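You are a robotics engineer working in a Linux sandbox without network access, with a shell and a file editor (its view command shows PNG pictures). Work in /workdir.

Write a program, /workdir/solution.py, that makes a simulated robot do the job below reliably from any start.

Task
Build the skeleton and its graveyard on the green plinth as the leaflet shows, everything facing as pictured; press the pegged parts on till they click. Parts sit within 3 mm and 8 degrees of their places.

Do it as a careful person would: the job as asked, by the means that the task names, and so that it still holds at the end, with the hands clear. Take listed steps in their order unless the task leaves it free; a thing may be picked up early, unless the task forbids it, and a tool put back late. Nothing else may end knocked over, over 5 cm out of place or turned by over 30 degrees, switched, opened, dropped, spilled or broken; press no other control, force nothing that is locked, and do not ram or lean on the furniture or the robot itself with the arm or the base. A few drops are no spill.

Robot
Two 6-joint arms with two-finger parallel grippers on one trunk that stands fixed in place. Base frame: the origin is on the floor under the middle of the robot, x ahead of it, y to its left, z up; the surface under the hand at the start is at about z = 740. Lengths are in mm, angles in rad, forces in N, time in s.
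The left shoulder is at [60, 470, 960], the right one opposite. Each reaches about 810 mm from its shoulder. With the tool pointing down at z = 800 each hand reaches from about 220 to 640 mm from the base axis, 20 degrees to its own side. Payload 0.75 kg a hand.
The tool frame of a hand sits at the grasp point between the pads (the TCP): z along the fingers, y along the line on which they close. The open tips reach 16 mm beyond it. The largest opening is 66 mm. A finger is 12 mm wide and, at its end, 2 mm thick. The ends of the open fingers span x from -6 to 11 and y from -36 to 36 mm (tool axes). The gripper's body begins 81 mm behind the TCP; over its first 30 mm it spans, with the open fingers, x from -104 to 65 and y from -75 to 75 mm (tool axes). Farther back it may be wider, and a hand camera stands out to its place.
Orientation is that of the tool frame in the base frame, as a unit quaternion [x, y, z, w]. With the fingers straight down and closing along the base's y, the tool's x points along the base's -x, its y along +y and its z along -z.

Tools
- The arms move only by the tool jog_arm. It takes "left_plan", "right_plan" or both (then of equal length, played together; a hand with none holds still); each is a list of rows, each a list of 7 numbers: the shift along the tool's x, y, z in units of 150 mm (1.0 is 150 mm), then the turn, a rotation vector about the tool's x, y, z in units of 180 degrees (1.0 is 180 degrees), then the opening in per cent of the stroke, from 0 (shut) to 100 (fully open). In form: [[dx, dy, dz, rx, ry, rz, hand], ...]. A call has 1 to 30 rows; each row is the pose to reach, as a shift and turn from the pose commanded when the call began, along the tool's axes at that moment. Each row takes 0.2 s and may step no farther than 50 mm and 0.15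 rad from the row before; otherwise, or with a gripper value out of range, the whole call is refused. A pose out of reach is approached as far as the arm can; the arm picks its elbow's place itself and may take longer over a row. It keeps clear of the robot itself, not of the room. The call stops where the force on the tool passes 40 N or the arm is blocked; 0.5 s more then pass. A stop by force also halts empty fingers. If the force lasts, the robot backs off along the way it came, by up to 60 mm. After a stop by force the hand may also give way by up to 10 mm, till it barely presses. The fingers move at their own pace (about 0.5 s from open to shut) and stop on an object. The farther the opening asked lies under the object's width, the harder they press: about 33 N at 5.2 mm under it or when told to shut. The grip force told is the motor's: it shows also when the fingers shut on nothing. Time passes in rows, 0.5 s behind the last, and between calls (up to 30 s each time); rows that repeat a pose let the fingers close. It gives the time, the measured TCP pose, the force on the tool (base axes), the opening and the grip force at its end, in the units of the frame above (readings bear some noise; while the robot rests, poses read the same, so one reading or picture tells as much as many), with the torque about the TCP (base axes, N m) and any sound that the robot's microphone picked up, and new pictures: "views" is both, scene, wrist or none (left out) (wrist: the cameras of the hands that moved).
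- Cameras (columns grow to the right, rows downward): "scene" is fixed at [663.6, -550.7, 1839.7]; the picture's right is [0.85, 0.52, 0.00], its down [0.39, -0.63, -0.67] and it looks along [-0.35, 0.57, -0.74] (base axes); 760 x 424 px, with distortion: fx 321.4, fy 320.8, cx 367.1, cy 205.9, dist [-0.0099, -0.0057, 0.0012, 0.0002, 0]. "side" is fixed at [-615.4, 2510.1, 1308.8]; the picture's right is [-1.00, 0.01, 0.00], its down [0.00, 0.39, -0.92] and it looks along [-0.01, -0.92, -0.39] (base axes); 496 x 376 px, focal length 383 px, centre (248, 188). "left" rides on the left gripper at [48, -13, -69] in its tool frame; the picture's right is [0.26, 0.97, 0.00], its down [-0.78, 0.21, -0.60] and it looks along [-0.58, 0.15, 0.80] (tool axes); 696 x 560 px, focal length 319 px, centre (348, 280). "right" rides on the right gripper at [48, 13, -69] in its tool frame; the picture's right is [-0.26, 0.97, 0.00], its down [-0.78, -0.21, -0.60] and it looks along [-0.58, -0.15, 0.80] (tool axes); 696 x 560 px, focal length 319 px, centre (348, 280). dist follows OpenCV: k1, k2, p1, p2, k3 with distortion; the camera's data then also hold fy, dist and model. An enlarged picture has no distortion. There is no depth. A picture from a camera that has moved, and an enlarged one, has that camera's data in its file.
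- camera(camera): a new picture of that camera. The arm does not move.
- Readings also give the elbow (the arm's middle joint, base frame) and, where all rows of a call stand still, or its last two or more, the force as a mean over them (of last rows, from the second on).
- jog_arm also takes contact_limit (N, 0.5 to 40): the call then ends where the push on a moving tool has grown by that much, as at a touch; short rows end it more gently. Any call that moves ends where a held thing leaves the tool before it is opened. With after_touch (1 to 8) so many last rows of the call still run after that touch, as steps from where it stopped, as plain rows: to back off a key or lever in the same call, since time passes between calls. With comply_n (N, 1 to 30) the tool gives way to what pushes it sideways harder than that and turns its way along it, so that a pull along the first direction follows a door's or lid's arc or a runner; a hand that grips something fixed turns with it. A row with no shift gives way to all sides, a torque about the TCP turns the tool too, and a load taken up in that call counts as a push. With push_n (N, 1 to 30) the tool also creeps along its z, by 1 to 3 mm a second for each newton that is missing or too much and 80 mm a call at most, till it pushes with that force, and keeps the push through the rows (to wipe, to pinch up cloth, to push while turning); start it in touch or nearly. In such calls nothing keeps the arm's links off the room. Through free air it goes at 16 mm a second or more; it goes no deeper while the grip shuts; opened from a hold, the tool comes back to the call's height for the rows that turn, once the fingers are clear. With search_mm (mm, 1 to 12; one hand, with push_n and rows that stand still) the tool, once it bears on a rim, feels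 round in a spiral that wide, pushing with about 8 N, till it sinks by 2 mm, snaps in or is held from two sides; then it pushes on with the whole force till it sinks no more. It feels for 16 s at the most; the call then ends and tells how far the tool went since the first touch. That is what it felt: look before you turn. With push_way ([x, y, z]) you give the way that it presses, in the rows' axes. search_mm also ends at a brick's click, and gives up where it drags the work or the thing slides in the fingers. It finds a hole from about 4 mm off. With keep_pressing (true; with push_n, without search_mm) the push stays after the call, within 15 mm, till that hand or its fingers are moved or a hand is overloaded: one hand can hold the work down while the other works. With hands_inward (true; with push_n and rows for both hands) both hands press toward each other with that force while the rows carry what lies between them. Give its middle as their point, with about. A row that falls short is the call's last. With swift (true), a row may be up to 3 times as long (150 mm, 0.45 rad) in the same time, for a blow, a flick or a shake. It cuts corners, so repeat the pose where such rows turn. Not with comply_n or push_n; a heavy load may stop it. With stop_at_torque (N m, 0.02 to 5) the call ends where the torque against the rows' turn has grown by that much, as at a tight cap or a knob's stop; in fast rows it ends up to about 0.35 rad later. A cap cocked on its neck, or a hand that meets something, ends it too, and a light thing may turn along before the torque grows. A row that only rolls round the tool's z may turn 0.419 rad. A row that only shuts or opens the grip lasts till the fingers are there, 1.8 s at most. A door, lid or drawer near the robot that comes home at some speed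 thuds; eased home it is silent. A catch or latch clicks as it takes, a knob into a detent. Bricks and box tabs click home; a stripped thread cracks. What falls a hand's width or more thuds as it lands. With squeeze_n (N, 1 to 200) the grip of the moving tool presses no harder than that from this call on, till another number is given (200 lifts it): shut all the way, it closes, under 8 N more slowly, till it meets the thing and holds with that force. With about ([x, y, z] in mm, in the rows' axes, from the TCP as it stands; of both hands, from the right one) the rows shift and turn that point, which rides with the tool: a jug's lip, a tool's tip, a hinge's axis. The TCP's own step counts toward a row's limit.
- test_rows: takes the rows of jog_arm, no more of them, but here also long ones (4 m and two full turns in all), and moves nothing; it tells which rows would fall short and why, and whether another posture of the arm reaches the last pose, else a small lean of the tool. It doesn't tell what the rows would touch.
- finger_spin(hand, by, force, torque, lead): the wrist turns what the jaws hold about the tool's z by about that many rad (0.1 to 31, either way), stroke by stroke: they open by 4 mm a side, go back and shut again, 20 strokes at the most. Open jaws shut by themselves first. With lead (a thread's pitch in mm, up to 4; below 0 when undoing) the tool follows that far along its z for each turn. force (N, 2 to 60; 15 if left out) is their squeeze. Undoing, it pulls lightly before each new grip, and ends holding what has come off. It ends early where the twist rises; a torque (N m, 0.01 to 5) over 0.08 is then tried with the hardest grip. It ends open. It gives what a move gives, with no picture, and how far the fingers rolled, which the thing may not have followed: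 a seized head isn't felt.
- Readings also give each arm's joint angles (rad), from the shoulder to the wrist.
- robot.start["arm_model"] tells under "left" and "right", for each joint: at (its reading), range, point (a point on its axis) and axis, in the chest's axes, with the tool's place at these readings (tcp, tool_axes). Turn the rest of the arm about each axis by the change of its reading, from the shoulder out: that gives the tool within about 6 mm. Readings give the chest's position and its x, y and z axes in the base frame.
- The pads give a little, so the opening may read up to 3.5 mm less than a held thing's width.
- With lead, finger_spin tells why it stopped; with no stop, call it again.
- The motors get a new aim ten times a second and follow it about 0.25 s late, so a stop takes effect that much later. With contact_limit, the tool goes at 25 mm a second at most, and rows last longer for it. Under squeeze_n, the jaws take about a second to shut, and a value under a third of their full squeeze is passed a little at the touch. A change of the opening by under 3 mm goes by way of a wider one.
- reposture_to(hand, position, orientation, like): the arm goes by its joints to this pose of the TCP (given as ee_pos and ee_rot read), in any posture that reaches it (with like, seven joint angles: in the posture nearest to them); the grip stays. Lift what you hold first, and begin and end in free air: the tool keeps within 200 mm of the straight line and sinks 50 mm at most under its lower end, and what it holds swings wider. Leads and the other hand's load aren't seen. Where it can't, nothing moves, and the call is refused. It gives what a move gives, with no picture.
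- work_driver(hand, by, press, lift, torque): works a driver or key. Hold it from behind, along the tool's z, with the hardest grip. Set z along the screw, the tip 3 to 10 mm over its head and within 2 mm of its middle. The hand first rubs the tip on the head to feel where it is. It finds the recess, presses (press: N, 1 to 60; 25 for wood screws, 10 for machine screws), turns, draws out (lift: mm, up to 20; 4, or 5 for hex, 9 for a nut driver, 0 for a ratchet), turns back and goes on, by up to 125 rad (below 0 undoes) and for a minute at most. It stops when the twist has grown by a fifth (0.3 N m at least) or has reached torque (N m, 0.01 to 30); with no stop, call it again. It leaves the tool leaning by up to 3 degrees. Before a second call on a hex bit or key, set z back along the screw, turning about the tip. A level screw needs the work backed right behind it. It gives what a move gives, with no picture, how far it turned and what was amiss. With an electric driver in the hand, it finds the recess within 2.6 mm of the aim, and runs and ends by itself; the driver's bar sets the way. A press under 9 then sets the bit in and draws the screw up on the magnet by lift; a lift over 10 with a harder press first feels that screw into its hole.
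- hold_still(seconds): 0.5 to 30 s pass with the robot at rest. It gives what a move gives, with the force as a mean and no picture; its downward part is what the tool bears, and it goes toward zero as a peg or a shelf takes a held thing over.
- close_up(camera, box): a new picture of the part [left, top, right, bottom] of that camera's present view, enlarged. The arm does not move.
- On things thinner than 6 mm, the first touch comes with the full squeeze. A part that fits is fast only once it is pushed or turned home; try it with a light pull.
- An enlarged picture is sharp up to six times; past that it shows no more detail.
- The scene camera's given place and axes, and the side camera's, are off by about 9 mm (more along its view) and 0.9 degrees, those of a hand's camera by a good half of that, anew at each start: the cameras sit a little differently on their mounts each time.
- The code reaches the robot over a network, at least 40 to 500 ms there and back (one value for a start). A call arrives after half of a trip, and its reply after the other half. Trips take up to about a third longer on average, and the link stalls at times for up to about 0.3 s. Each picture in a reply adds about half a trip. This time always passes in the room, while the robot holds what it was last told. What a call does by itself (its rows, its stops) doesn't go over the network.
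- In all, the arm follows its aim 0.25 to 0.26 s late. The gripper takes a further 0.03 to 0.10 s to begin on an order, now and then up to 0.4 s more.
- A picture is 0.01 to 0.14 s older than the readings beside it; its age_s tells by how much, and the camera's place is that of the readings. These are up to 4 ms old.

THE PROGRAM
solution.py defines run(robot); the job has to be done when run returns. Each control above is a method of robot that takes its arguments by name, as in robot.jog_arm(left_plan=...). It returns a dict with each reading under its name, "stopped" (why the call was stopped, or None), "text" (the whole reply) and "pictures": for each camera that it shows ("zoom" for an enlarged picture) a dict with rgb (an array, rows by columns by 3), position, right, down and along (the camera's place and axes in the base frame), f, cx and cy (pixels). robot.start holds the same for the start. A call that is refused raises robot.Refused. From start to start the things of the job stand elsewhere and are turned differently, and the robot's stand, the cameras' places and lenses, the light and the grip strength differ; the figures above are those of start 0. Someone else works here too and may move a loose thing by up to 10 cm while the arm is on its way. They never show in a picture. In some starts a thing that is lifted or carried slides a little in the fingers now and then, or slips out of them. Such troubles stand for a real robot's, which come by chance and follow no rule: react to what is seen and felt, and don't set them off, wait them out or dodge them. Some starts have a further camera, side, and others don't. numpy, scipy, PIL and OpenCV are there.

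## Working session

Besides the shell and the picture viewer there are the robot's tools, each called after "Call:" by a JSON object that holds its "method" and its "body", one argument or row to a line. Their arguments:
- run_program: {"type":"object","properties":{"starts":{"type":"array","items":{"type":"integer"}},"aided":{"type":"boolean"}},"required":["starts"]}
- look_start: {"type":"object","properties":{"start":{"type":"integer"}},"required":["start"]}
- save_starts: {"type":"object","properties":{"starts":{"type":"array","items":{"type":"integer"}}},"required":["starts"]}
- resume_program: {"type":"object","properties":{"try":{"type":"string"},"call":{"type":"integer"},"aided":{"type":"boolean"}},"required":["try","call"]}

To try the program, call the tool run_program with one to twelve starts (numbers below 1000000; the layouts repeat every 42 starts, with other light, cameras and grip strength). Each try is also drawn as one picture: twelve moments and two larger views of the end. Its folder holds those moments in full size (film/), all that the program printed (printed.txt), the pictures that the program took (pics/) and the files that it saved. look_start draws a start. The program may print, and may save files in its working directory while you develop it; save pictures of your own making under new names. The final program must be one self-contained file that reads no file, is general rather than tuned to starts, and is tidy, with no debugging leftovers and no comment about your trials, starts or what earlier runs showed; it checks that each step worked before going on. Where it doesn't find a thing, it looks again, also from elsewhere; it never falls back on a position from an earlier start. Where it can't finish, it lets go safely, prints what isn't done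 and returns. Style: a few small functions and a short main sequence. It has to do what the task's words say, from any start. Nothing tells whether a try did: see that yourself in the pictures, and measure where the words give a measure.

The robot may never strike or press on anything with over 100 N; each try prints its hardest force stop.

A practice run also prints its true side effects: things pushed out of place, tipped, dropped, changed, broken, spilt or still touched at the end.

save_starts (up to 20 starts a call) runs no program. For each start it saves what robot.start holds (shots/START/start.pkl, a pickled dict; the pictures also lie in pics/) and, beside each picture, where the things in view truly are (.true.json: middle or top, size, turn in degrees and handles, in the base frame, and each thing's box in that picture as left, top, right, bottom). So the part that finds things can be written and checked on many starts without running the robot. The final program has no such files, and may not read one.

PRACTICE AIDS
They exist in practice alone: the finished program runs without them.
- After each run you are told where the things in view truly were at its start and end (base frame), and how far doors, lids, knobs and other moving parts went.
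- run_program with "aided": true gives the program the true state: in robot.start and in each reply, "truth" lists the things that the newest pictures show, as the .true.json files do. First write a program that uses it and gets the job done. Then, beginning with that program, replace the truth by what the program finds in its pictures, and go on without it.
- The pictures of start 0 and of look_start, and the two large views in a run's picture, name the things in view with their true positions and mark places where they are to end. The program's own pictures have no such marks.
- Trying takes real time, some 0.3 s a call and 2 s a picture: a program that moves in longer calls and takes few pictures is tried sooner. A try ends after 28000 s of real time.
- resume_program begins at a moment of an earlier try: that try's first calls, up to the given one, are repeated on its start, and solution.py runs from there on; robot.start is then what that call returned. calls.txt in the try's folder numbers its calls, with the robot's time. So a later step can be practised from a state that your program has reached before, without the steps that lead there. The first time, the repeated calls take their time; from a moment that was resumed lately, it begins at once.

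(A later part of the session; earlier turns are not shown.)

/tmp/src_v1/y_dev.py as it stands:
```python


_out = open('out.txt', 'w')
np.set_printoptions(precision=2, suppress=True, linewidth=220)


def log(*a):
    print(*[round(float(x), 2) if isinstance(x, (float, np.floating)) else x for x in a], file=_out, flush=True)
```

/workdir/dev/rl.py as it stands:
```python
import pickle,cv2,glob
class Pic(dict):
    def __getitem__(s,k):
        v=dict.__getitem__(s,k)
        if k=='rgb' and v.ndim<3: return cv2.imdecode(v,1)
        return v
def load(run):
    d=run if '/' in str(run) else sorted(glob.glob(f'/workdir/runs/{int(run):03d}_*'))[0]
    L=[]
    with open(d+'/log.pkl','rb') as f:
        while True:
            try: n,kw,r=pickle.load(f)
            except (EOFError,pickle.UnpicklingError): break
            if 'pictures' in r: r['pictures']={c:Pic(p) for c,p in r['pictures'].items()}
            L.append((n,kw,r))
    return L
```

```bash
cd /workdir; sed -n 1640,1972p solution.py
```

```text
        self.bases, self.model, self.inside = {arm: base.T}, joined(self.built, base.T), False
        self.anchor = self.part.place  # the pose in the hand that was last made sure of

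    @property
    def offset(self):
        """The part's pose in the frame of its seat."""
        return inv(self.bases[self.arm] @ self.seat) @ self.part.T

    @property
    def point(self):
        return self.part.T[:3, 3]

    @property
    def height(self):
        return self.offset[2, 3]

    def within(self, height, aside):
        """Whether the part has clicked, or is so near to its seat."""
        return self.arm.clicked or (-2.5 < self.height < height and norm(self.offset[:2, 3]) < aside)

    def tool_at(self, height):
        return self.bases[self.arm] @ self.seat @ pose(Z * height) @ inv(self.part.place)

    def miss(self, height):
        """The shift, in the base's axes, that brings the part to that height over its seat."""
        return apply(self.bases[self.arm] @ self.seat, Z * height) - self.point

    def hover(self, height):
        if norm(twist(self.offset)[3:]) > rad(1.5) or norm(self.miss(height)) > 7:
            self.arm.move(self.tool_at(height + 1), pace=3)
        for _ in range(4):
            if not -1 < self.height - height < 1.5:
                self.arm.nudge(self.point, self.miss(height), [0, 1, 4])

    def aim(self):
        """Moves sideways till the shoulder alone would lower the part into the mouth of its seat."""
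        for k in range(7):
            miss, fall = self.miss(self.entry - 0.5), self.arm.levers(self.point)[:, 1]
            miss -= fall * miss[2] / fall[2]
            if norm(miss) < 0.5 + 0.08 * k:
                break
            self.arm.nudge(self.point, 0.85 * miss, [0, 4])

    def dip(self):
        """Lowers the part by the shoulder, with a few newtons at most: into the mouth, or from well on its peg till it clicks."""
        arm, lever = self.arm, -self.arm.levers(self.point)[2, 1]
        for force in (0, 4, 6, 8):
            command, lead = arm.command.copy(), max(force * lever / STIFFNESS[1], (self.height - self.entry + 2.5) / lever)
            command[1] = arm.q[1] + arm.bias[1] + arm.band[1] + lead
            arm.ramp(command)
            if arm.clicked or (self.height < self.entry - 2.2 and not (self.pegged and self.within(3.5, 2.5))):
                break

    def peck(self):
        """One try at the mouth of the seat."""
        self.hover(self.entry + 2.5)
        self.aim()
        self.measure()
        if norm(twist(self.offset)[3:]) < rad(7):
            self.aim()
            self.dip()
            self.inside = self.within(self.entry - 2.2, 3)
            self.measure()

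    def press(self):
        """Pushes the part home: a pegged one till it clicks, while any other is kept lightly pressed."""
        arm, pegged = self.arm, self.pegged
        if not arm.clicked:
            arm.nudge(self.point, self.miss(0), [0, 1, 4], free=False)
        for force in (2, 4, 6, 8, 11) + (14, 17) * pegged:
            if arm.clicked or (not pegged and force > 2 and self.height < 0.9) or self.height < -3 or norm(self.offset[:2, 3]) > 4:
                break
            arm.push(self.point, -Z * force)
        arm.push(self.point, -Z * (0 if pegged else 1.5))

    def work_in(self):
        """Pecks and presses till the part is home; tells whether it is."""
        for _ in range(5):
            if self.inside:
                self.press()
                self.measure()
                if self.within(1.5, 3.5):
                    return True
            self.peck()

    def blocks(self, eye, tool):
        """What may hide the work from that hand's camera, apart from the work itself."""
        shift = self.bases[eye] @ inv(self.base.T)
        things = [Thing(thing.shape, shift @ thing.T) for thing in self.table.others(self.part, *self.built)]
        return things + [DECK, hand(tool, self.arm.width + 3)] * (eye is self.watcher)

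    def lock_on(self, eye, radius):
        """Finds the whole work roughly in a wide picture; tells whether it did."""
        guess = self.bases.setdefault(eye, self.bases[self.arm])
        view = close_look(eye, apply(guess, self.model.corners), 10 + radius)
        hidden = self.blocks(eye, self.arm.tool) + [self.part]
        fit = track(view, self.model, guess, radius, (6, 6, 6, 0.02, 0.02, 0.05), hidden, view.across)
        found = fit.score > 0.35 and fit.length > 150
        if found:
            self.bases[eye] = fit.T
        return found

    def measure(self, radius=3):
        """Finds the seat and the held part in the pictures of both hands."""
        arm, part, base = self.arm, self.part, self.base
        loose = np.array([radius / 2] * 3 + [0.015, 0.015, 0.03])
        state = Filter(np.r_[loose, 2, 0.8, 2, 0.02, 0.06, 0.02, loose])

        def poses(x):
            """The base and the held part as the working hand's camera finds them, and both as the watcher's does."""
            own, far = nudged(self.bases[arm], x), nudged(self.bases[self.watcher], x[12:])
            held = arm.tool @ nudged(pose(PAD), x[6:]) @ pose(-PAD) @ self.anchor
            return own, held, far, far @ inv(own) @ held

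        def find(view, j, shape, radius, things, floor):
            """Corrects the state by the shape at pose j; gives the length of the edges that served."""
            guess, ample = poses(state.x)[j], 90 if j == 1 else 45
            guesses = {1: [guess, arm.tool @ pinched(inv(arm.tool) @ guess, arm.grasp)], 3: [guess @ inv(self.anchor) @ part.place]}
            fits = search(view, shape, guesses.get(j, [guess]), radius, SEATED, things, view.across)
            fit = max(fits, key=lambda fit: fit.convincing(ample))
            if j == 3 and fit.score < 0.5:
                swung = [poses(state.x + angle * np.eye(18)[10])[j] for angle in rad(np.arange(-30, 31, 6))]
                other = search(view, shape, swung, 12, (3, 3, 3, 0.05, 0.05, 0.05), things, view.across, keep=8)[0]
                if other.score > max(0.42, fit.score + 0.08):
                    fit, state.P[6:12, 6:12] = other, np.diag([8, 0.8, 8, 0.02, 0.3, 0.02]) ** 2
            good = fit.convincing(ample) and state.update(lambda x: twist(inv(fit.T) @ poses(x)[j]), fit.noise(view, floor))
            return good * fit.length

        def around(j, shape, k):
            """All that may hide a thing from the camera that poses j and j + 1 are for."""
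            now = poses(state.x)
            built = [Thing(thing.shape, now[j] @ inv(base.T) @ thing.T) for thing in self.built if k and thing.shape is not shape]
            return blocks[j] + built + [Thing(part.shape, now[j + 1])] * (shape is not part.shape)

        views, blocks, found, start = {}, {}, {}, arm.tool
        for j, eye in ((0, arm), (2, self.watcher)):
            T, held = poses(state.x)[j:j + 2]
            near = apply(T @ self.seat, box(70, 70, -25, 0))
            views[j] = close_look(eye, np.r_[apply(held, part.shape.corners), near], 6)
            blocks[j] = self.blocks(eye, held @ inv(self.anchor))
            found[j] = find(views[j], j, self.model, radius, around(j, self.model, 0), 1)
            found[j] += find(views[j], j, base.shape, 1.5, around(j, base.shape, 1), 0.2)
        if self.height < self.entry + 1.5:
            arm.listen()
            if apart(start, arm.tool, 50) > 1:
                return self.measure(radius + 1)
        for j, reach in ((2, radius + 2), (0, 2)):
            found[j + 1] = find(views[j], j + 1, part.shape, reach, around(j, part.shape, 1), 0.2)
        self.bases[arm], held, self.bases[self.watcher], _ = poses(state.x)
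        part.put(inv(arm.tool) @ held, arm)
        if not (found[2] and found[3] and (found[0] or found[1])):
            raise Trouble(f'the {part.name} and its seat cannot be made out')
        if found[1] > 40 or apart(self.anchor, part.place, 40) > 5:
            self.anchor = part.place
        self.inside = self.within(self.entry - 1.4, 1.6) or self.within(self.entry - 3.5, 3.5)

    def insert(self):
        """Brings the part over its seat and works it in, watched from one side after the other; tells whether it is in."""
        arm, watcher = self.arm, self.watcher
        arm.travel(self.tool_at(self.entry + 35 + 15 * (self.table.setbacks % 3)))
        if not self.lock_on(arm, 25):
            raise Lost(self.base.stack[-1])
        arm.move(self.tool_at(self.entry + 18), 2, pace=10)
        arm.clicked, watcher.opening = False, OPEN
        for _ in range(3):
            try:
                watcher.travel(watching_pose(self.table, watcher, arm, self.base.T @ self.seat, self.entry))
                if self.lock_on(watcher, 25):
                    self.measure(6)
                    self.anchor = self.part.place
                    if self.work_in():
                        return True
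            except Trouble as trouble:
                print(f'While fitting the {self.part.name}: {trouble}.')
                if arm.emptied or (arm.unsure or watcher.unsure) and not self.inside:
                    raise
                if arm.clicked or arm.unsure or watcher.unsure:
                    return True
        if self.inside:
            arm.move(self.tool_at(2), pace=2, free=False)
            self.press()
        return self.inside

    def check(self, eye):
        """Whether that hand's camera finds the part, let go of, in its seat."""
        self.lock_on(eye, 6)
        T = self.bases[eye] @ self.seat
        view = close_look(eye, np.r_[apply(T, self.part.shape.corners), apply(T, box(70, 70, -25, 0))], 6)
        things = [Thing(thing.shape, self.bases[eye] @ inv(self.base.T) @ thing.T) for thing in self.built]
        hidden = self.blocks(eye, self.arm.tool)
        base = track(view, self.base.shape, self.bases[eye], 4, STANDING, hidden + [Thing(self.part.shape, T)], view.across)
        T = base.T @ self.seat
        near = search(view, self.part.shape, [T], 3, SEATED, hidden + things, view.across)[0]
        far = track(view, self.part.shape, T, 12, (4, 4, 4, 0.05, 0.05, 0.08), hidden + things, view.across)
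        near_by, far_by = (norm(np.cross((fit.T - T)[:3, 3], unit((view.camera - T)[:3, 3]))) for fit in (near, far))
        return near.score > 0.33 and near_by < 2.5 and upright(inv(T) @ near.T) and (far_by < 5 or far.score < near.score)


def fit_in(table, arm, base, seat):
    """Puts the held part into its seat on the base."""
    part, plinth = arm.held, base.stack[-1]
    seats = [inv(base.T) @ T for T in part.alike(base.T @ seat)]
    fitting = Fitting(table, arm, base, min(seats, key=lambda T: norm(twist(inv(arm.goal) @ base.T @ T)[3:])))
    part.seats.append((seat, base))
    if not fitting.insert():
        arm.goal = None if part.name in PEGGED else arm.goal
        raise Trouble(f'the {part.name} would not go in')
    print(f'The {part.name} has clicked on.' if fitting.pegged and arm.clicked else f'The {part.name} is pressed home.')
    part.put(seat, base)
    plinth.put(level(fitting.bases[arm] @ inv(base.T) @ plinth.T))
    let_go(arm)
    if not (fitting.check(arm.other) or fitting.check(arm)):
        with suppress(Trouble):
            arm.other.travel(watching_pose(table, arm.other, arm, part.T, 0))
        if not fitting.check(arm.other):
            raise Lost(part)


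# ---------------------------------------------------------------- the job

def clear_hands(table):
    """Notes what has slipped out of the fingers, opens those that hold nothing, and takes the hands aside."""
    for arm in table.arms:
        if arm.emptied:
            table.lost.append(arm.held)
            arm.held.put(level(arm.held.T))
            arm.held = None
    for arm in table.arms:
        if not arm.held and not arm.opening:
            let_go(arm)
    table.park(*table.arms)


def put_down_loads(table):
    for arm in table.arms:
        if arm.held:
            set_down(table, arm, table.free_goal(arm))


def recover(table):
    """Gets the hands clear after a trouble, and looks for what was lost."""
    clear_hands(table)
    while table.lost:
        thing = table.lost[0]
        if thing.base in table.arms:
            put_down_loads(table)
        if thing.name in TOPS:
            find_large(table, thing, (view for _, view in tour(table, thing.T[:2, 3], 0.8 * (table.setbacks % 3 - 1))))
        else:
            find_again(table, thing)
        table.lost = [other for other in table.lost if other is not thing]


def insist(table, step, *details):
    """Repeats a step till it tells that it is done."""
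    trouble, table.tried, table.shunned, table.setbacks = None, [], [], 0
    for _ in range(16):
        try:
            if trouble:
                recover(table)
            trouble = None
            if step(table, *details):
                return
        except (Trouble, table.arms[0].robot.Refused) as error:
            print(f'Trying again after {error!r}.')
            trouble, table.setbacks = error, table.setbacks + 1
            table.lost += error.args if isinstance(error, Lost) else []
    raise trouble or Trouble('the tries ran out')


def bring_plinth(table):
    """Sets the plinth where both hands reach and see it well, after clearing that place."""
    put_down_loads(table)
    plinth, = table.named('plinth')
    holders = [thing for thing in table.things if thing.name in PACKED]
    stations = [flat(max(310, table.mat[0, 0] + 65) + dx, dy, TABLE, FORWARD) for dx in (0, -20) for dy in (0, 20, -20, 40, -40)]
    station = Thing(PLINTH, max(stations, key=lambda T: gap(apply(T, PLINTH.some), holders, 20)))
    off = twist(inv(station.T) @ plinth.T)
    blockers = [thing for thing in table.things if thing.name in PEGGED and gap(thing.corners, [station]) < 15]
    if norm(off[:2]) < 20 and abs(off[5]) < rad(8):
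        return True
    if blockers:
        if not any(ferry(table, thing, free_goals(table, thing, [station])) for thing in blockers):
            make_room(table, blockers[0])
    elif not ferry(table, plinth, [(station.T, 0)]):
        make_room(table, plinth)


def fetch(table, part, seats):
    """Gets the part into a hand that can take it to one of the seats, or at least to a handier place."""
    fallen = not upright(part.base.origin if part.base in table.arms else part.T)
    if fallen and not part.base and ferry(table, part, [goal for goal in free_goals(table, part) if upright(goal[0])], 12):
        return
    if fallen and hand_over(table, part, seats):
        return
    put_down_loads(table)
    limit = 5 if part.name in PEGGED and part not in table.ferried else np.inf
    plan = table.plan(part, [] if fallen else seat_grasps(part), [(T, 0) for T in seats], limit)
    if plan:
        return take(table, part, *plan)
    table.ferried.append(part)
    if table.ferried.count(part) % 3 == 0 or not ferry(table, part, free_goals(table, part)):
        make_room(table, part)


def add_part(table, part, base, seat):
    """Takes the next step toward the part's seat on the base; tells whether it is there."""
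    if part.base in table.arms and part.base.goal is not None:
        fit_in(table, part.base, base, seat)
    elif part.base is not base:
        fetch(table, part, part.alike(base.T @ seat))
    return part.base is base


def build(table, todo):
    insist(table, survey)
    insist(table, bring_plinth)
    while todo:
        name, base, seat = todo[0]
        part = next(part for part in table.named(name) if part.stack[-1].name != 'plinth')
        insist(table, add_part, part, table.named(base)[0], seat)
        todo.pop(0)


def run(robot):
    table, todo = Table(robot), list(STEPS)
    try:
        build(table, todo)
    except Exception as error:
        print(f'Stopped by {error!r}. Not built in:', ', '.join(name for name, _, _ in todo))
    for step in (clear_hands, put_down_loads, clear_hands):
        with suppress(Trouble, robot.Refused):
            step(table)
```

```bash
cd /workdir; ls; ls tries 2>/dev/null | tail -30; d=$(ls -d */042_189* | head -1); echo $d; head -5 $d/calls.txt | cut -c1-200; cat $d/printed.txt | head -40; cat dev/t70.py
```

```text
dev
old
pics
runs
shots
solution.py
src
start0

import sys,time; sys.path.insert(0,'/workdir/dev')
from rl import load
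g={}; exec(compile(open(sys.argv[2]).read(),'final','exec'),g)
L=[x for x in load('/workdir/runs/'+sys.argv[1].replace('_','_start')) if x[0] not in('note','test_rows')]
lim=int(sys.argv[3])
class R:
    Refused=KeyError
    def __init__(s): s.k=1; s.start=s.last=L[0][2]
    def test_rows(s,**k): return {'text':''}
    def jog_arm(s,**kw):
        if s.k>lim: raise KeyboardInterrupt
        side=[x for x in kw if x.endswith('_plan')][0]
        if L[s.k][0]=='jog_arm' and side in L[s.k][1]: s.last=L[s.k][2]; s.k+=1
        return s.last
    def reposture_to(s,**kw):
        if L[s.k][0]=='reposture_to': s.last=L[s.k][2]; s.k+=1
        return s.last
    def pic(s,name,camera):
        k0=s.k
        while not(L[s.k][0]==name and L[s.k][1]['camera']==camera):
            if 'left_ee_pos' in L[s.k][2]:
                s.last=L[s.k][2]
                for a in table.arms: a.read(s.last)
            s.k+=1
        if s.k>k0: print('skipped',s.k-k0,'at',k0)
        s.k+=1; return L[s.k-1][2]
    def close_up(s,camera,box): return s.pic('close_up',camera)
    def camera(s,camera): return s.pic('camera',camera)
_f=g['Arm'].follow
def follow(s,path,free=True):
    try: _f(s,path,free)
    except g['Trouble'] as e: print('follow',e)
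g['Arm'].follow=follow
table=g['Table'](R()); todo=list(g['STEPS'])
try: g['build'](table,todo)
except KeyboardInterrupt: pass
print(len(todo),[(t,t.T[:2,3].round()) for t in table.things])ls: cannot access '*/042_189*': No such file or directory
head: cannot open '/calls.txt' for reading: No such file or directory
cat: /printed.txt: No such file or directory
```

```bash
cd /workdir; ls runs | tail -40 | tr '\n' ' '; echo; d=runs/042_start189; ls $d; sed -n 1,12p $d/calls.txt | cut -c1-160; cat $d/printed.txt | head -40; cat dev/rl.py
```

```text
039_start81 039_start82 039_start83 039_start99 040_start132 040_start135 040_start141 040_start145 040_start154 040_start155 040_start157 040_start159 040_start161 040_start163 040_start166 040_start167 041_start168 041_start169 041_start170 041_start171 041_start172 041_start173 041_start174 041_start175 041_start176 041_start178 041_start179 041_start180 042_start181 042_start182 042_start183 042_start184 042_start185 042_start186 042_start187 042_start188 042_start189 042_start190 042_start191 042_start192 
calls.txt
film
film.png
pics
printed.txt
solution.py
1 2.0 s jog_arm
2 2.8 s reposture_to
3 2.8 s test_rows
4 6.4 s jog_arm
5 8.3 s jog_arm
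6 9.1 s reposture_to
7 9.2 s test_rows
8 12.3 s jog_arm
9 12.4 s camera
10 12.5 s test_rows
11 15.8 s jog_arm
12 15.9 s camera
The fence is pressed home.
The fence is pressed home.
The cross is pressed home.
The gravestone is pressed home.
The candle is pressed home.
The pumpkin has clicked on.
The raven has clicked on.
The pelvis has clicked on.
The leg is pressed home.
The leg is pressed home.
The backbone has clicked on.
The ribcage has clicked on.
The arm is pressed home.
The arm is pressed home.
Trying again after Lost(skull).
Trying again after Lost(skull).
Trying again after Lost(skull).
Trying again after Lost(skull).
Trying again after Lost(skull).
The skull has clicked on.
The hat has clicked on.
import pickle,cv2,glob
class Pic(dict):
    def __getitem__(s,k):
        v=dict.__getitem__(s,k)
        if k=='rgb' and v.ndim<3: return cv2.imdecode(v,1)
        return v
def load(run):
    d=run if '/' in str(run) else sorted(glob.glob(f'/workdir/runs/{int(run):03d}_*'))[0]
    L=[]
    with open(d+'/log.pkl','rb') as f:
        while True:
            try: n,kw,r=pickle.load(f)
            except (EOFError,pickle.UnpicklingError): break
            if 'pictures' in r: r['pictures']={c:Pic(p) for c,p in r['pictures'].items()}
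            L.append((n,kw,r))
    return L
```

```bash
cd /workdir; for d in runs/03[6-9]_* runs/04*; do awk -v d=$d '{ if($4=="camera"){c++; last=$1} ; if($4=="close_up") z++; if(NR==420) exit} END{print d, c, z}' $d/calls.txt; done | awk '{print $2}' | sort -n | uniq -c; 
python - <<'E'
import glob
for d in sorted(glob.glob('/workdir/runs/03[6-9]_*')+glob.glob('/workdir/runs/04*')):
    L=[l.split() for l in open(d+'/calls.txt')]
    cams=[i for i,l in enumerate(L) if l[3]=='camera']
    # camera calls until first long gap
    n=1
    while n<len(cams) and cams[n]-cams[n-1]<60: n+=1
    print(d[-12:],n,len(cams),end=' | ')
E
```

```text
      1 13
     14 15
     14 16
      9 17
     14 18
      4 19
      5 20
      1 21
      1 22
      1 23
      1 24
      1 25
      2 26
      2 27
      1 38
      1 79awk: fatal: cannot open file `runs/036_start31/calls.txt' for reading: No such file or directory
Traceback (most recent call last):
  File "<stdin>", line 3, in <module>
FileNotFoundError: [Errno 2] No such file or directory: '/workdir/runs/036_start31/calls.txt'
```

```bash
cd /workdir; python - <<'E'
import glob,os
for d in sorted(glob.glob('/workdir/runs/03[6-9]_*')+glob.glob('/workdir/runs/04*')):
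    if not os.path.exists(d+'/calls.txt'): continue
    L=[l.split() for l in open(d+'/calls.txt')]
    cams=[i for i,l in enumerate(L) if l[3]=='camera']
    n=min(12,len(cams))
    while n<len(cams) and cams[n]-cams[n-1]<45: n+=1
    print(d[14:],n,len(cams),end=' | ')
E
echo; cat dev/y_dev.py 2>/dev/null | head -5; cat src/y_dev.py | head -80; ls dev | tr '\n' ' '
```

```text
037_start14 19 22 | 037_start15 16 30 | 037_start17 15 17 | 037_start19 19 21 | 037_start22 16 35 | 037_start23 17 27 | 037_start25 17 50 | 037_start27 19 23 | 037_start28 15 18 | 037_start29 15 18 | 037_start31 34 401 | 037_start9 18 38 | 038_start51 18 19 | 038_start57 16 25 | 038_start59 15 16 | 038_start61 16 17 | 038_start64 15 16 | 038_start65 17 18 | 038_start67 17 18 | 038_start69 19 21 | 038_start70 16 18 | 038_start71 15 16 | 038_start73 15 53 | 038_start74 18 19 | 039_start115 15 16 | 039_start72 26 27 | 039_start75 22 23 | 039_start76 15 18 | 039_start77 19 20 | 039_start78 18 19 | 039_start79 25 27 | 039_start80 19 20 | 039_start81 17 18 | 039_start82 32 50 | 039_start83 17 18 | 039_start99 16 17 | 040_start132 18 19 | 040_start135 18 19 | 040_start141 16 17 | 040_start145 16 17 | 040_start154 15 16 | 040_start155 15 17 | 040_start157 15 16 | 040_start159 18 19 | 040_start161 19 22 | 040_start163 18 20 | 040_start166 16 17 | 040_start167 17 18 | 041_start168 15 16 | 041_start169 13 14 | 041_start170 15 16 | 041_start171 15 16 | 041_start172 17 19 | 041_start173 17 19 | 041_start174 18 19 | 041_start175 18 19 | 041_start176 18 21 | 041_start178 18 19 | 041_start179 15 16 | 041_start180 16 17 | 042_start181 17 17 | 042_start182 20 20 | 042_start183 16 16 | 042_start184 15 15 | 042_start185 19 19 | 042_start186 15 15 | 042_start187 16 16 | 042_start188 16 16 | 042_start189 26 31 | 042_start190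 15 15 | 042_start191 17 26 | 042_start192 21 28 | 


_out = open('out.txt', 'w')
np.set_printoptions(precision=1, suppress=True, linewidth=220)


def log(*a):
    print(*[round(float(x), 2) if isinstance(x, (float, np.floating)) else x for x in a], file=_out, flush=True)


def said(reply):
    return ' | '.join(l for l in reply['text'].split('\n') if l and not l.startswith(('left_', 'right_', 'chest', 'clock')))[:400]

D = np.array([1, 1, 1, 57.3, 57.3, 57.3])
_e.py again.py base.py build.sh bundle.py cal0.pkl calls.py common.py endt.py eps.py f1.py f2.py f3.py f4.py f5.py f6.py f7.py f8.py fin.py fin2.py fit2.py fitm.py fits.py g2.py gather.py lay.py lib.py lint.py lint2.py logw.py m1.py m10.py m11.py m11a.py m2.py m3.py m4.py m5.py m6.py m7.py m8.py m9.py mont.py ov.py parts.py parts0.pkl parts1.pkl rect.py rl.py s2.py show.py strip.py sub.py t1.py t10.py t11.py t12.py t13.py t14.py t15.py t16.py t17.py t18.py t19.py t2.py t20.py t21.py t22.py t23.py t24.py t25.py t26.py t27.py t28.py t29.py t3.py t30.py t31.py t32.py t33.py t34.py t35.py t36.py t37.py t38.py t39.py t4.py t40.py t41.py t42.py t43.py t44.py t45.py t46.py t47.py t48.py t49.py t5.py t50.py t51.py t52.py t53.py t54.py t6.py t60.py t61.py t62.py t63.py t64.py t7.py t70.py t8.py t9.py tr.py v1.py vis.py z1.py 
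```

```bash
cd /workdir; for d in 037_start31 039_start82 039_start72 039_start79; do echo == $d; head -c 1500 runs/$d/printed.txt | head -20; ls runs/$d; grep -n -i "standing\|survey\|found" runs/$d/out.txt 2>/dev/null | head -30 | cut -c1-200; done
```

```text
== 037_start31
FAILED Trouble('the left camera does not make out the plinth')
real 4352
calls.txt
film
film.png
log.pkl
out.txt
pics
printed.txt
solution.py
541:    insist(table, survey); insist(table, bring_plinth)
548:  File "solution.py", line 1386, in survey
== 039_start82
FAILED KeyboardInterrupt('time')
left 4 real 4503
calls.txt
film
film.png
log.pkl
out.txt
pics
printed.txt
solution.py
17:found tray 0.75 25.54 [ 447.9 -393.6  739.8   -0.    -0.3    0.5]
18:found rack 0.82 13.48 [499.5  17.5 742.   -0.1   0.1   0.4]
20:found backbone [343.  110.5 740.    0.    0.   27. ]
24:found ribcage [321.2 -67.5 740.    0.    0.  -13.4]
29:found skull [317.8  40.9 740.    0.    0.  106. ]
31:found raven [401.3 -54.1 740.    0.    0.   41.4]
44:found pumpkin [ 278.8 -298.6  740.    -0.    -0.  -153.2]
50:found pelvis [ 509.6 -171.9  740.     0.     0.   -52.2]
121:found hat [ 255.8 -395.1  740.     0.     0.    -0.1]
143:found again skull None [299.5 127.1 759.1] [ 1.  -0.  -0.1]
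163:found again skull None [292.5 125.1 759.1] [ 1.  -0.  -0.1]
== 039_start72
left 0 real 3987
calls.txt
film
film.png
log.pkl
out.txt
pics
printed.txt
solution.py
17:found tray 0.66 25.74 [ 441.4 -352.1  740.6   -0.2   -0.3   -0.3]
18:found rack 0.85 12.78 [500.9  58.  742.4  -0.   -0.2  -0.3]
20:found ribcage [331.  116.7 740.    0.    0.  -36.1]
25:found backbone [406.5  45.1 740.    0.    0.   17.6]
41:found pumpkin [ 520.4 -466.8  740.     0.     0.    22.5]
45:found raven [ 272.8 -369.9  740.    -0.    -0.  -152.3]
50:found hat [ 408.2 -213.3  740.     0.     0.     0.1]
52:found pelvis [ 518.1 -185.3  740.     0.     0.    44.6]
67:found skull [426.3 158.6 740.    0.    0.  -83.1]
== 039_start79
FAILED KeyboardInterrupt('time')
left 3 real 4501
calls.txt
film
film.png
log.pkl
out.txt
pics
printed.txt
solution.py
17:found tray 0.65 25.46 [ 435.5 -399.5  740.8    0.    -0.2    0.1]
18:found rack 0.8 13.44 [495.2  12.1 741.3   0.3  -0.1  -0. ]
23:found ribcage [327.5  37.5 740.   -0.   -0.  -91. ]
27:found pelvis [393.4  76.1 740.    0.    0.   92.3]
30:found skull [272.4 -86.6 740.    0.    0.   55.2]
44:found backbone [ 284.  -226.   740.     0.     0.    29.4]
47:found raven [ 258.4 -404.5  740.     0.     0.    70.2]
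50:found hat [ 273.2 -325.5  740.     0.     0.     0.2]
57:found pumpkin [ 554.5 -425.3  740.    -0.    -0.  -155.2]
380:found again pumpkin None [ 561.1 -496.4  754.6] [-0. -0. -1.]
```

```bash
cd /workdir; cat src/g_find.py | sed -n 1,220p | grep -n "log(\|def " ; cat dev/build.sh; cat dev/sub.py; cat dev/strip.py | head -40
```

```text
10:def channels(view):
14:def green_patch(view):
27:def blue_mat(views):
41:def lookouts(arm, roll):
52:def tour(table, near, roll=0.0):
62:def unchanged(table, view):
71:def traced(view, things, width):
80:def sights(table, view, known, seen):
96:def has_colour(view, part, T):
105:def recognise(table, view, part, guesses, radius, by_colour=False):
115:def track(view, shape, T, radius, spread, others, axes=(X, Y)):
122:def lowered(view, T, drop):
128:def rested(table, view, thing, T):
130:    def height(T):
141:def find_standing(table, parts):
152:                    log('  sight', place[:2], *[f'{p.name[:3]} {f.score:.2f}/{f.evidence:.0f}' for p, f in fits.items() if f.length])
158:                    log('found', part.name, twist(part.T) * D)
164:def fallen_poses(table, view, part, place):
171:def find_again(table, part):
183:                log('  sight', place[:2], fit.score, fit.length / part.shape.radius, fit.evidence, -fit.T[2, :3])
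196:            log('found again', part.name, part.base, part.middle, -part.T[2, :3])
201:def find_large(table, base, views):
210:    log('found', base.name, best.score, best.length / shape.radius, twist(best.T) * D if best.score else '')
216:def survey(table):
#!/bin/bash
# usage: build.sh main.py [run label]
cd /workdir; cat src/[a-y]_*.py dev/logw.py dev/common.py $1 > solution.py
if [ -n "$2" ]; then (cd dev; python - $2 $3 <<'P' >> ../solution.py
import sys,pickle,base64
from rl import load
st=[kw for n,kw,r in load(sys.argv[1]) if n=='note' and kw['what']=='state' and (kw['label']==sys.argv[2] or str(kw['n'])==sys.argv[2])][-1]
print('resume at call',st['n'],file=sys.stderr)
print("N0=%d"%st["n"])
print("import base64\nSTATE=_pk.loads(base64.b64decode(%r))"%base64.b64encode(pickle.dumps(st['state'])))
P
); fi
python -m py_compile solution.py && rm -rf __pycache__ && wc -l solution.py
def sub(f,a,b,n=1):
    p='/workdir/src/'+f+'.py'; s=open(p).read()
    assert s.count(a)==n,(f,a,s.count(a))
    open(p,'w').write(s.replace(a,b))
import glob,re,sys
out=[]
for f in sorted(glob.glob('/workdir/src/[a-x]_*.py')):
    for l in open(f):
        if l.rstrip().endswith('# DEV') or l.strip().startswith('log('): continue
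        out.append(l)
open(sys.argv[1],'w').write(''.join(out))
```

```bash
cd /workdir; sed -n 118,170p runs/039_start82/out.txt | cut -c1-190; grep -l "found again" runs/0{37,38,39,40,41}_*/out.txt | while read f; do echo $f; grep -h "found again" $f | head -2 | cut -c1-120; done
```

```text
  sight [ 581.5 -247.2] hat 0.40/33
  sight [ 482.  -560.9]
  sight [ 267.6 -402. ] hat 0.77/167
found hat [ 255.8 -395.1  740.     0.     0.    -0.1]
  plan backbone left cost 3.06 lean 0.0 0.0 w 20 from [343.  110.5] goal [411.4  91.4 740.    0.    0.    0. ]
  locate backbone 0.72 6.0 [ 4.   0.7  0.1  0.3  0.3 -0.6]
  sighted backbone 0.65 [-0.   0.1 -0.4  0.2  0.5  0.1]
  sighted backbone 0.65 [ 0.3 -0.3 -0.7 -0.1  0.2  0.1]
  width 18.0 20 [0.3 0.  0.3]
  set down [ 1.  -0.9 -0.3 -0.1  0.1 -0.1]
  plan ribcage right cost 3.22 lean 0.0 0.0 w 33 from [321.2 -67.5] goal [ 275.6 -164.4  740.     0.     0.    90. ]
  locate ribcage 0.74 10.37 [ 3.7 -0.5 -0.3 -0.   0.2 -0.1]
  sighted ribcage 0.74 [ 0.   0.1 -0.4  0.1  0.2  0. ]
  sighted ribcage 0.71 [-0.2 -0.2 -0.4 -0.  -0.  -0. ]
  width 31.0 33 [-0.4  0.  -0.5]
  set down [ 1.4 -0.3 -0.6  0.  -0.1 -0.2]
  plan skull right cost 3.65 lean 0.0 0.0 w 39 from [317.8  40.9] goal [ 524.4 -252.2  740.    -0.    -0.   -90. ]
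  locate skull 0.21 3.91 [27.1  9.6  0.2 -0.   0.1 76.9]
TROUBLE Lost(skull)
  sight [309.9 111. ] 0.53 6.2 64.07 [ 1.   0.  -0.1]
  sight [279.3 137.7] 0.52 6.44 65.09 [ 1.   0.2 -0.2]
  sight [ 273.7 -116.2] 0.0 0.0 -inf [ 1.  -0.  -0.1]
  sight [291.1 156.6] 0.54 6.44 69.83 [ 1.   0.2 -0.2]
  sight [298.7 100.3] 0.58 7.45 96.62 [ 1. -0. -0.]
  sight [314.3 125. ] 0.57 7.45 90.86 [ 1. -0. -0.]
found again skull None [299.5 127.1 759.1] [ 1.  -0.  -0.1]
  plan raven right cost 1.61 lean 0.0 0.0 w 15 from [401.3 -54.1] goal [ 528.  -260.8  740.    -0.    -0.   -90. ]
  locate raven 0.62 3.79 [ 1.4 -3.5  0.5  0.1  0.  -0.7]
  sighted raven 0.53 [-0.2  0.1  0.8  0.  -0.1  0. ]
  sighted raven 0.48 [-0.3  0.3  0.8 -0.1 -0.2  0.1]
  width 13.9 15 [0.  0.  0.8]
  set down [-0.   0.3 -0.3  0.1  0.   0.1]
  plan skull right cost 14.79 lean 24.43 24.43 w 49 from [301.3  94.6] goal [ 317.9 -411.9  756.7   64.4   66.1  -66. ]
  locate skull 0.45 6.06 [-2.8  0.1 -0.1  0.3  1.4  2.7]
TROUBLE Lost(skull)
  sight [310.8 110.4] 0.5 6.43 58.71 [ 1.   0.2 -0.2]
  sight [279.1 137.9] 0.52 6.06 59.98 [ 1.  -0.  -0.1]
  sight [ 274.3 -115.8] 0.0 0.0 -inf [ 1.  -0.  -0.1]
  sight [289.8 156.3] 0.53 6.4 67.06 [ 1.   0.2 -0.2]
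  sight [299.  100.9] 0.57 7.45 92.05 [ 1. -0. -0.]
  sight [314.8 126.2] 0.57 7.46 93.02 [ 1. -0. -0.]
  sight [293.8 154.5] 0.58 6.86 88.46 [ 1.  -0.  -0.1]
  sight [315. 111.] 0.59 6.86 90.68 [ 1.  -0.  -0.1]
  sight [270.3 121.5] 0.61 6.88 97.86 [ 1.  -0.  -0.1]
  sight [367.7 233.5] 0.3 6.56 -1.32 [-0.2  0.9 -0.4]
found again skull None [292.5 125.1 759.1] [ 1.  -0.  -0.1]
  plan skull right cost 14.68 lean 24.43 24.43 w 49 from [294.4  92.7] goal [ 317.8 -411.9  756.7   64.2   66.2  -65.9]
  locate skull 0.47 6.19 [-3.6 -7.1  1.2  0.4  1.7  2.1]
  sighted skull 0.38 [-2.4  0.   0.4  0.1  0.8  0.6]
  sighted skull 0.38 [-1.6  0.4  0.3  0.1  0.6  0.5]
  width 49.3 49 [ 2.  -0.  -4.2]
  set down [ 1.1  2.9 -1.1  0.1  0.2  0.6]
  plan plinth right cost 0.0 lean 0.0 0.0 w 46 from [ 402.2 -210.8] goal [310.   0. 740.   0.   0. -90.]
runs/037_start14/out.txt
found again ribcage None [342.1 325.5 756.4] [-0.1  1.  -0. ]
found again skull None [435.5  67.6 772.6] [ 0. -0. -1.]
runs/037_start15/out.txt
found again pumpkin None [ 285.7 -199.8  754.6] [-0. -0. -1.]
found again pelvis None [ 353.1 -162.9  753.6] [ 0. -0. -1.]
runs/037_start17/out.txt
found again pumpkin None [ 451.  -176.5  754.6] [-0. -0. -1.]
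runs/037_start19/out.txt
found again gravestone None [ 482.3 -148.8  759. ] [-1.  0.  0.]
runs/037_start22/out.txt
found again ribcage None [309.4  34.1 765.5] [-0. -0. -1.]
found again leg None [464.2 312.4 766.6] [-0.1  0.1  1. ]
runs/037_start23/out.txt
found again skull None [449.1 -95.5 759.1] [-1.  -0.  -0.1]
runs/037_start25/out.txt
found again cross None [340.5 202.8 757.7] [-1.  -0.  -0.1]
found again cross None [247.1 -46.1 789. ] [ 0. -0. -1.]
runs/037_start27/out.txt
found again leg None [449.3  78.4 766.6] [-0.1  0.1  1. ]
runs/037_start28/out.txt
found again fence None [318.2 -41.5 777.2] [ 1.  -0.2 -0. ]
found again candle None [ 387.2 -163.8  766.9] [-0. -0. -1.]
runs/037_start29/out.txt
found again pelvis None [552.5  36.1 753.6] [-0. -0. -1.]
found again arm None [405.4  15.8 744. ] [-0.  1. -0.]
runs/037_start9/out.txt
found again fence None [275.8 -96.  764. ] [ 1.  0. -0.]
found again fence None [279.2 -96.  764. ] [ 1. -0.  0.]
runs/038_start57/out.txt
found again arm None [600.   21.2 744. ] [-0.  1. -0.]
runs/038_start69/out.txt
found again pelvis None [328.7  54.7 753.6] [ 0. -0. -1.]
runs/038_start73/out.txt
found again skull None [279.4  -7.3 772.6] [ 0. -0. -1.]
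found again arm None [ 651.6 -280.6  744. ] [ 0. -1.  0.]
runs/039_start76/out.txt
found again fence None [292.3 -80.2 777. ] [ 1.  0. -0.]
found again fence None [282.3 -61.3 756. ] [ 0. -1.  0.]
runs/039_start79/out.txt
found again pumpkin None [ 561.1 -496.4  754.6] [-0. -0. -1.]
runs/039_start82/out.txt
found again skull None [299.5 127.1 759.1] [ 1.  -0.  -0.1]
found again skull None [292.5 125.1 759.1] [ 1.  -0.  -0.1]
runs/040_start155/out.txt
found again pelvis None [558.8  33.8 753.6] [-0. -0. -1.]
runs/040_start161/out.txt
found again backbone None [331.  398.9 758. ] [ 0. -0. -1.]
runs/040_start163/out.txt
found again pelvis None [ 210.7 -127.5  753.6] [-0. -0. -1.]
runs/041_start176/out.txt
found again ribcage None [ 212.1 -231.2  756.4] [-0.1  1.  -0. ]
found again ribcage None [ 210.7 -182.4  756.4] [ 0.1  1.  -0. ]
runs/041_start178/out.txt
found again skull None [296.4 158.6 772.5] [ 0. -0. -1.]
```

```bash
cd /workdir/runs/042_start189; ls pics | wc -l; ls pics | sed -n '1,6p'; wc -l calls.txt; awk '$4=="camera"{printf "%s ", $1}' calls.txt; echo; ls pics | grep png | tail -150 | tr '\n' ' '
```

```text
834
000_left.json
000_left.png
000_right.json
000_right.png
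000_scene.json
000_scene.png
1335 calls.txt
9 12 15 18 23 26 29 32 35 60 87 95 105 119 129 141 149 154 168 175 189 202 215 223 226 236 1109 1126 1142 1158 1174 
403_zoom.png 407_zoom.png 408_zoom.png 413_zoom.png 414_zoom.png 418_zoom.png 419_zoom.png 432_zoom.png 433_zoom.png 435_zoom.png 442_zoom.png 449_zoom.png 450_zoom.png 451_zoom.png 454_zoom.png 455_zoom.png 459_zoom.png 460_zoom.png 465_zoom.png 466_zoom.png 470_zoom.png 471_zoom.png 484_zoom.png 485_zoom.png 489_zoom.png 499_zoom.png 508_zoom.png 509_zoom.png 510_zoom.png 514_zoom.png 515_zoom.png 519_zoom.png 520_zoom.png 525_zoom.png 526_zoom.png 530_zoom.png 531_zoom.png 544_zoom.png 545_zoom.png 547_zoom.png 555_zoom.png 560_zoom.png 561_zoom.png 562_zoom.png 569_zoom.png 570_zoom.png 577_zoom.png 578_zoom.png 583_zoom.png 584_zoom.png 588_zoom.png 589_zoom.png 602_zoom.png 603_zoom.png 606_zoom.png 612_zoom.png 618_zoom.png 619_zoom.png 620_zoom.png 625_zoom.png 626_zoom.png 630_zoom.png 631_zoom.png 636_zoom.png 637_zoom.png 641_zoom.png 642_zoom.png 655_zoom.png 656_zoom.png 659_zoom.png 678_zoom.png 679_zoom.png 681_zoom.png 687_zoom.png 698_zoom.png 699_zoom.png 700_zoom.png 706_zoom.png 707_zoom.png 710_zoom.png 711_zoom.png 714_zoom.png 715_zoom.png 719_zoom.png 720_zoom.png 734_zoom.png 735_zoom.png 738_zoom.png 748_zoom.png 754_zoom.png 755_zoom.png 756_zoom.png 760_zoom.png 761_zoom.png 765_zoom.png 766_zoom.png 770_zoom.png 771_zoom.png 775_zoom.png 776_zoom.png 788_zoom.png 789_zoom.png 794_zoom.png 801_zoom.png 807_zoom.png 808_zoom.png 809_zoom.png 815_zoom.png 816_zoom.png 820_zoom.png 821_zoom.png 830_zoom.png 831_zoom.png 835_zoom.png 836_zoom.png 850_zoom.png 851_zoom.png 858_zoom.png 865_zoom.png 872_zoom.png 873_zoom.png 874_zoom.png 879_zoom.png 880_zoom.png 884_zoom.png 885_zoom.png 890_zoom.png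 891_zoom.png 895_zoom.png 896_zoom.png 910_zoom.png 911_zoom.png 917_zoom.png 940_zoom.png 941_zoom.png 943_zoom.png 953_zoom.png 960_zoom.png 961_zoom.png 962_zoom.png 969_zoom.png 970_zoom.png 974_zoom.png 975_zoom.png 980_zoom.png 981_zoom.png 986_zoom.png 987_zoom.png 997_zoom.png 998_zoom.png 
```

```bash
cd /workdir/runs/042_start189; sed -n 1095,1200p calls.txt | awk '{printf "%s:%s ", $1,$4}'; echo; ls pics | grep -E '^1[0-9]{3}_.*png' | tr '\n' ' '; cat pics/1110_zoom.json | head -c 600; python - <<'E'
import cv2,glob,numpy as np,os
fs=[f for f in sorted(glob.glob('pics/1[0-9][0-9][0-9]_zoom.png')) if 1098<int(os.path.basename(f)[:4])<1200]
ims=[]
for f in fs:
    im=cv2.resize(cv2.imread(f),(348,280)); cv2.putText(im,os.path.basename(f)[:4],(4,20),0,0.7,(0,0,255),2); ims.append(im)
while len(ims)%5: ims.append(np.zeros_like(ims[0]))
cv2.imwrite('/tmp/m.png',np.vstack([np.hstack(ims[i:i+5]) for i in range(0,len(ims),5)]))
E
```

```text
1095:test_rows 1096:jog_arm 1097:jog_arm 1098:test_rows 1099:jog_arm 1100:test_rows 1101:test_rows 1102:test_rows 1103:jog_arm 1104:close_up 1105:test_rows 1106:jog_arm 1107:test_rows 1108:jog_arm 1109:camera 1110:close_up 1111:close_up 1112:close_up 1113:test_rows 1114:jog_arm 1115:test_rows 1116:test_rows 1117:test_rows 1118:test_rows 1119:test_rows 1120:jog_arm 1121:close_up 1122:test_rows 1123:jog_arm 1124:test_rows 1125:jog_arm 1126:camera 1127:close_up 1128:close_up 1129:test_rows 1130:jog_arm 1131:test_rows 1132:test_rows 1133:test_rows 1134:test_rows 1135:test_rows 1136:jog_arm 1137:close_up 1138:test_rows 1139:jog_arm 1140:test_rows 1141:jog_arm 1142:camera 1143:close_up 1144:close_up 1145:test_rows 1146:jog_arm 1147:test_rows 1148:test_rows 1149:test_rows 1150:test_rows 1151:test_rows 1152:jog_arm 1153:close_up 1154:test_rows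 1155:jog_arm 1156:test_rows 1157:jog_arm 1158:camera 1159:close_up 1160:close_up 1161:test_rows 1162:jog_arm 1163:test_rows 1164:test_rows 1165:test_rows 1166:test_rows 1167:test_rows 1168:jog_arm 1169:close_up 1170:test_rows 1171:jog_arm 1172:test_rows 1173:jog_arm 1174:camera 1175:close_up 1176:close_up 1177:test_rows 1178:jog_arm 1179:test_rows 1180:test_rows 1181:test_rows 1182:test_rows 1183:test_rows 1184:jog_arm 1185:close_up 1186:close_up 1187:jog_arm 1188:jog_arm 1189:jog_arm 1190:close_up 1191:jog_arm 1192:jog_arm 1193:jog_arm 1194:jog_arm 1195:jog_arm 1196:jog_arm 1197:jog_arm 1198:test_rows 1199:jog_arm 1200:test_rows 
1000_zoom.png 1007_zoom.png 1014_zoom.png 1015_zoom.png 1016_zoom.png 1024_zoom.png 1025_zoom.png 1031_zoom.png 1032_zoom.png 1038_zoom.png 1039_zoom.png 1043_zoom.png 1044_zoom.png 1056_zoom.png 1057_zoom.png 1059_zoom.png 1068_zoom.png 1073_zoom.png 1074_zoom.png 1075_zoom.png 1078_zoom.png 1079_zoom.png 1087_zoom.png 1088_zoom.png 1093_zoom.png 1094_zoom.png 1098_zoom.png 1099_zoom.png 1112_zoom.png 1113_zoom.png 1115_zoom.png 1124_zoom.png 1129_zoom.png 1130_zoom.png 1131_zoom.png 1137_zoom.png 1138_zoom.png 1143_zoom.png 1144_zoom.png 1146_zoom.png 1147_zoom.png 1152_zoom.png 1153_zoom.png 1157_zoom.png 1158_zoom.png 1170_zoom.png 1175_left.png 1176_zoom.png 1177_zoom.png 1178_zoom.png 1188_zoom.png 1193_left.png 1194_zoom.png 1195_zoom.png 1204_zoom.png 1210_left.png 1211_zoom.png 1212_zoom.png 1221_zoom.png 1226_left.png 1227_zoom.png 1228_zoom.png 1238_zoom.png 1243_left.png 1244_zoom.png 1245_zoom.png 1254_zoom.png 1255_zoom.png 1259_zoom.png 1272_zoom.png 1273_zoom.png 1279_zoom.png 1300_zoom.png 1301_zoom.png 1303_zoom.png 1313_zoom.png 1321_zoom.png 1322_zoom.png 1323_zoom.png 1325_zoom.png 1326_zoom.png 1335_zoom.png 1336_zoom.png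 1339_zoom.png 1340_zoom.png 1344_zoom.png 1345_zoom.png 1357_zoom.png 1358_zoom.png 1362_zoom.png 1370_zoom.png 1378_zoom.png 1379_zoom.png 1380_zoom.png 1384_zoom.png 1385_zoom.png 1389_zoom.png 1390_zoom.png 1393_zoom.png 1394_zoom.png 1398_zoom.png 1399_zoom.png cat: pics/1110_zoom.json: No such file or directory
```

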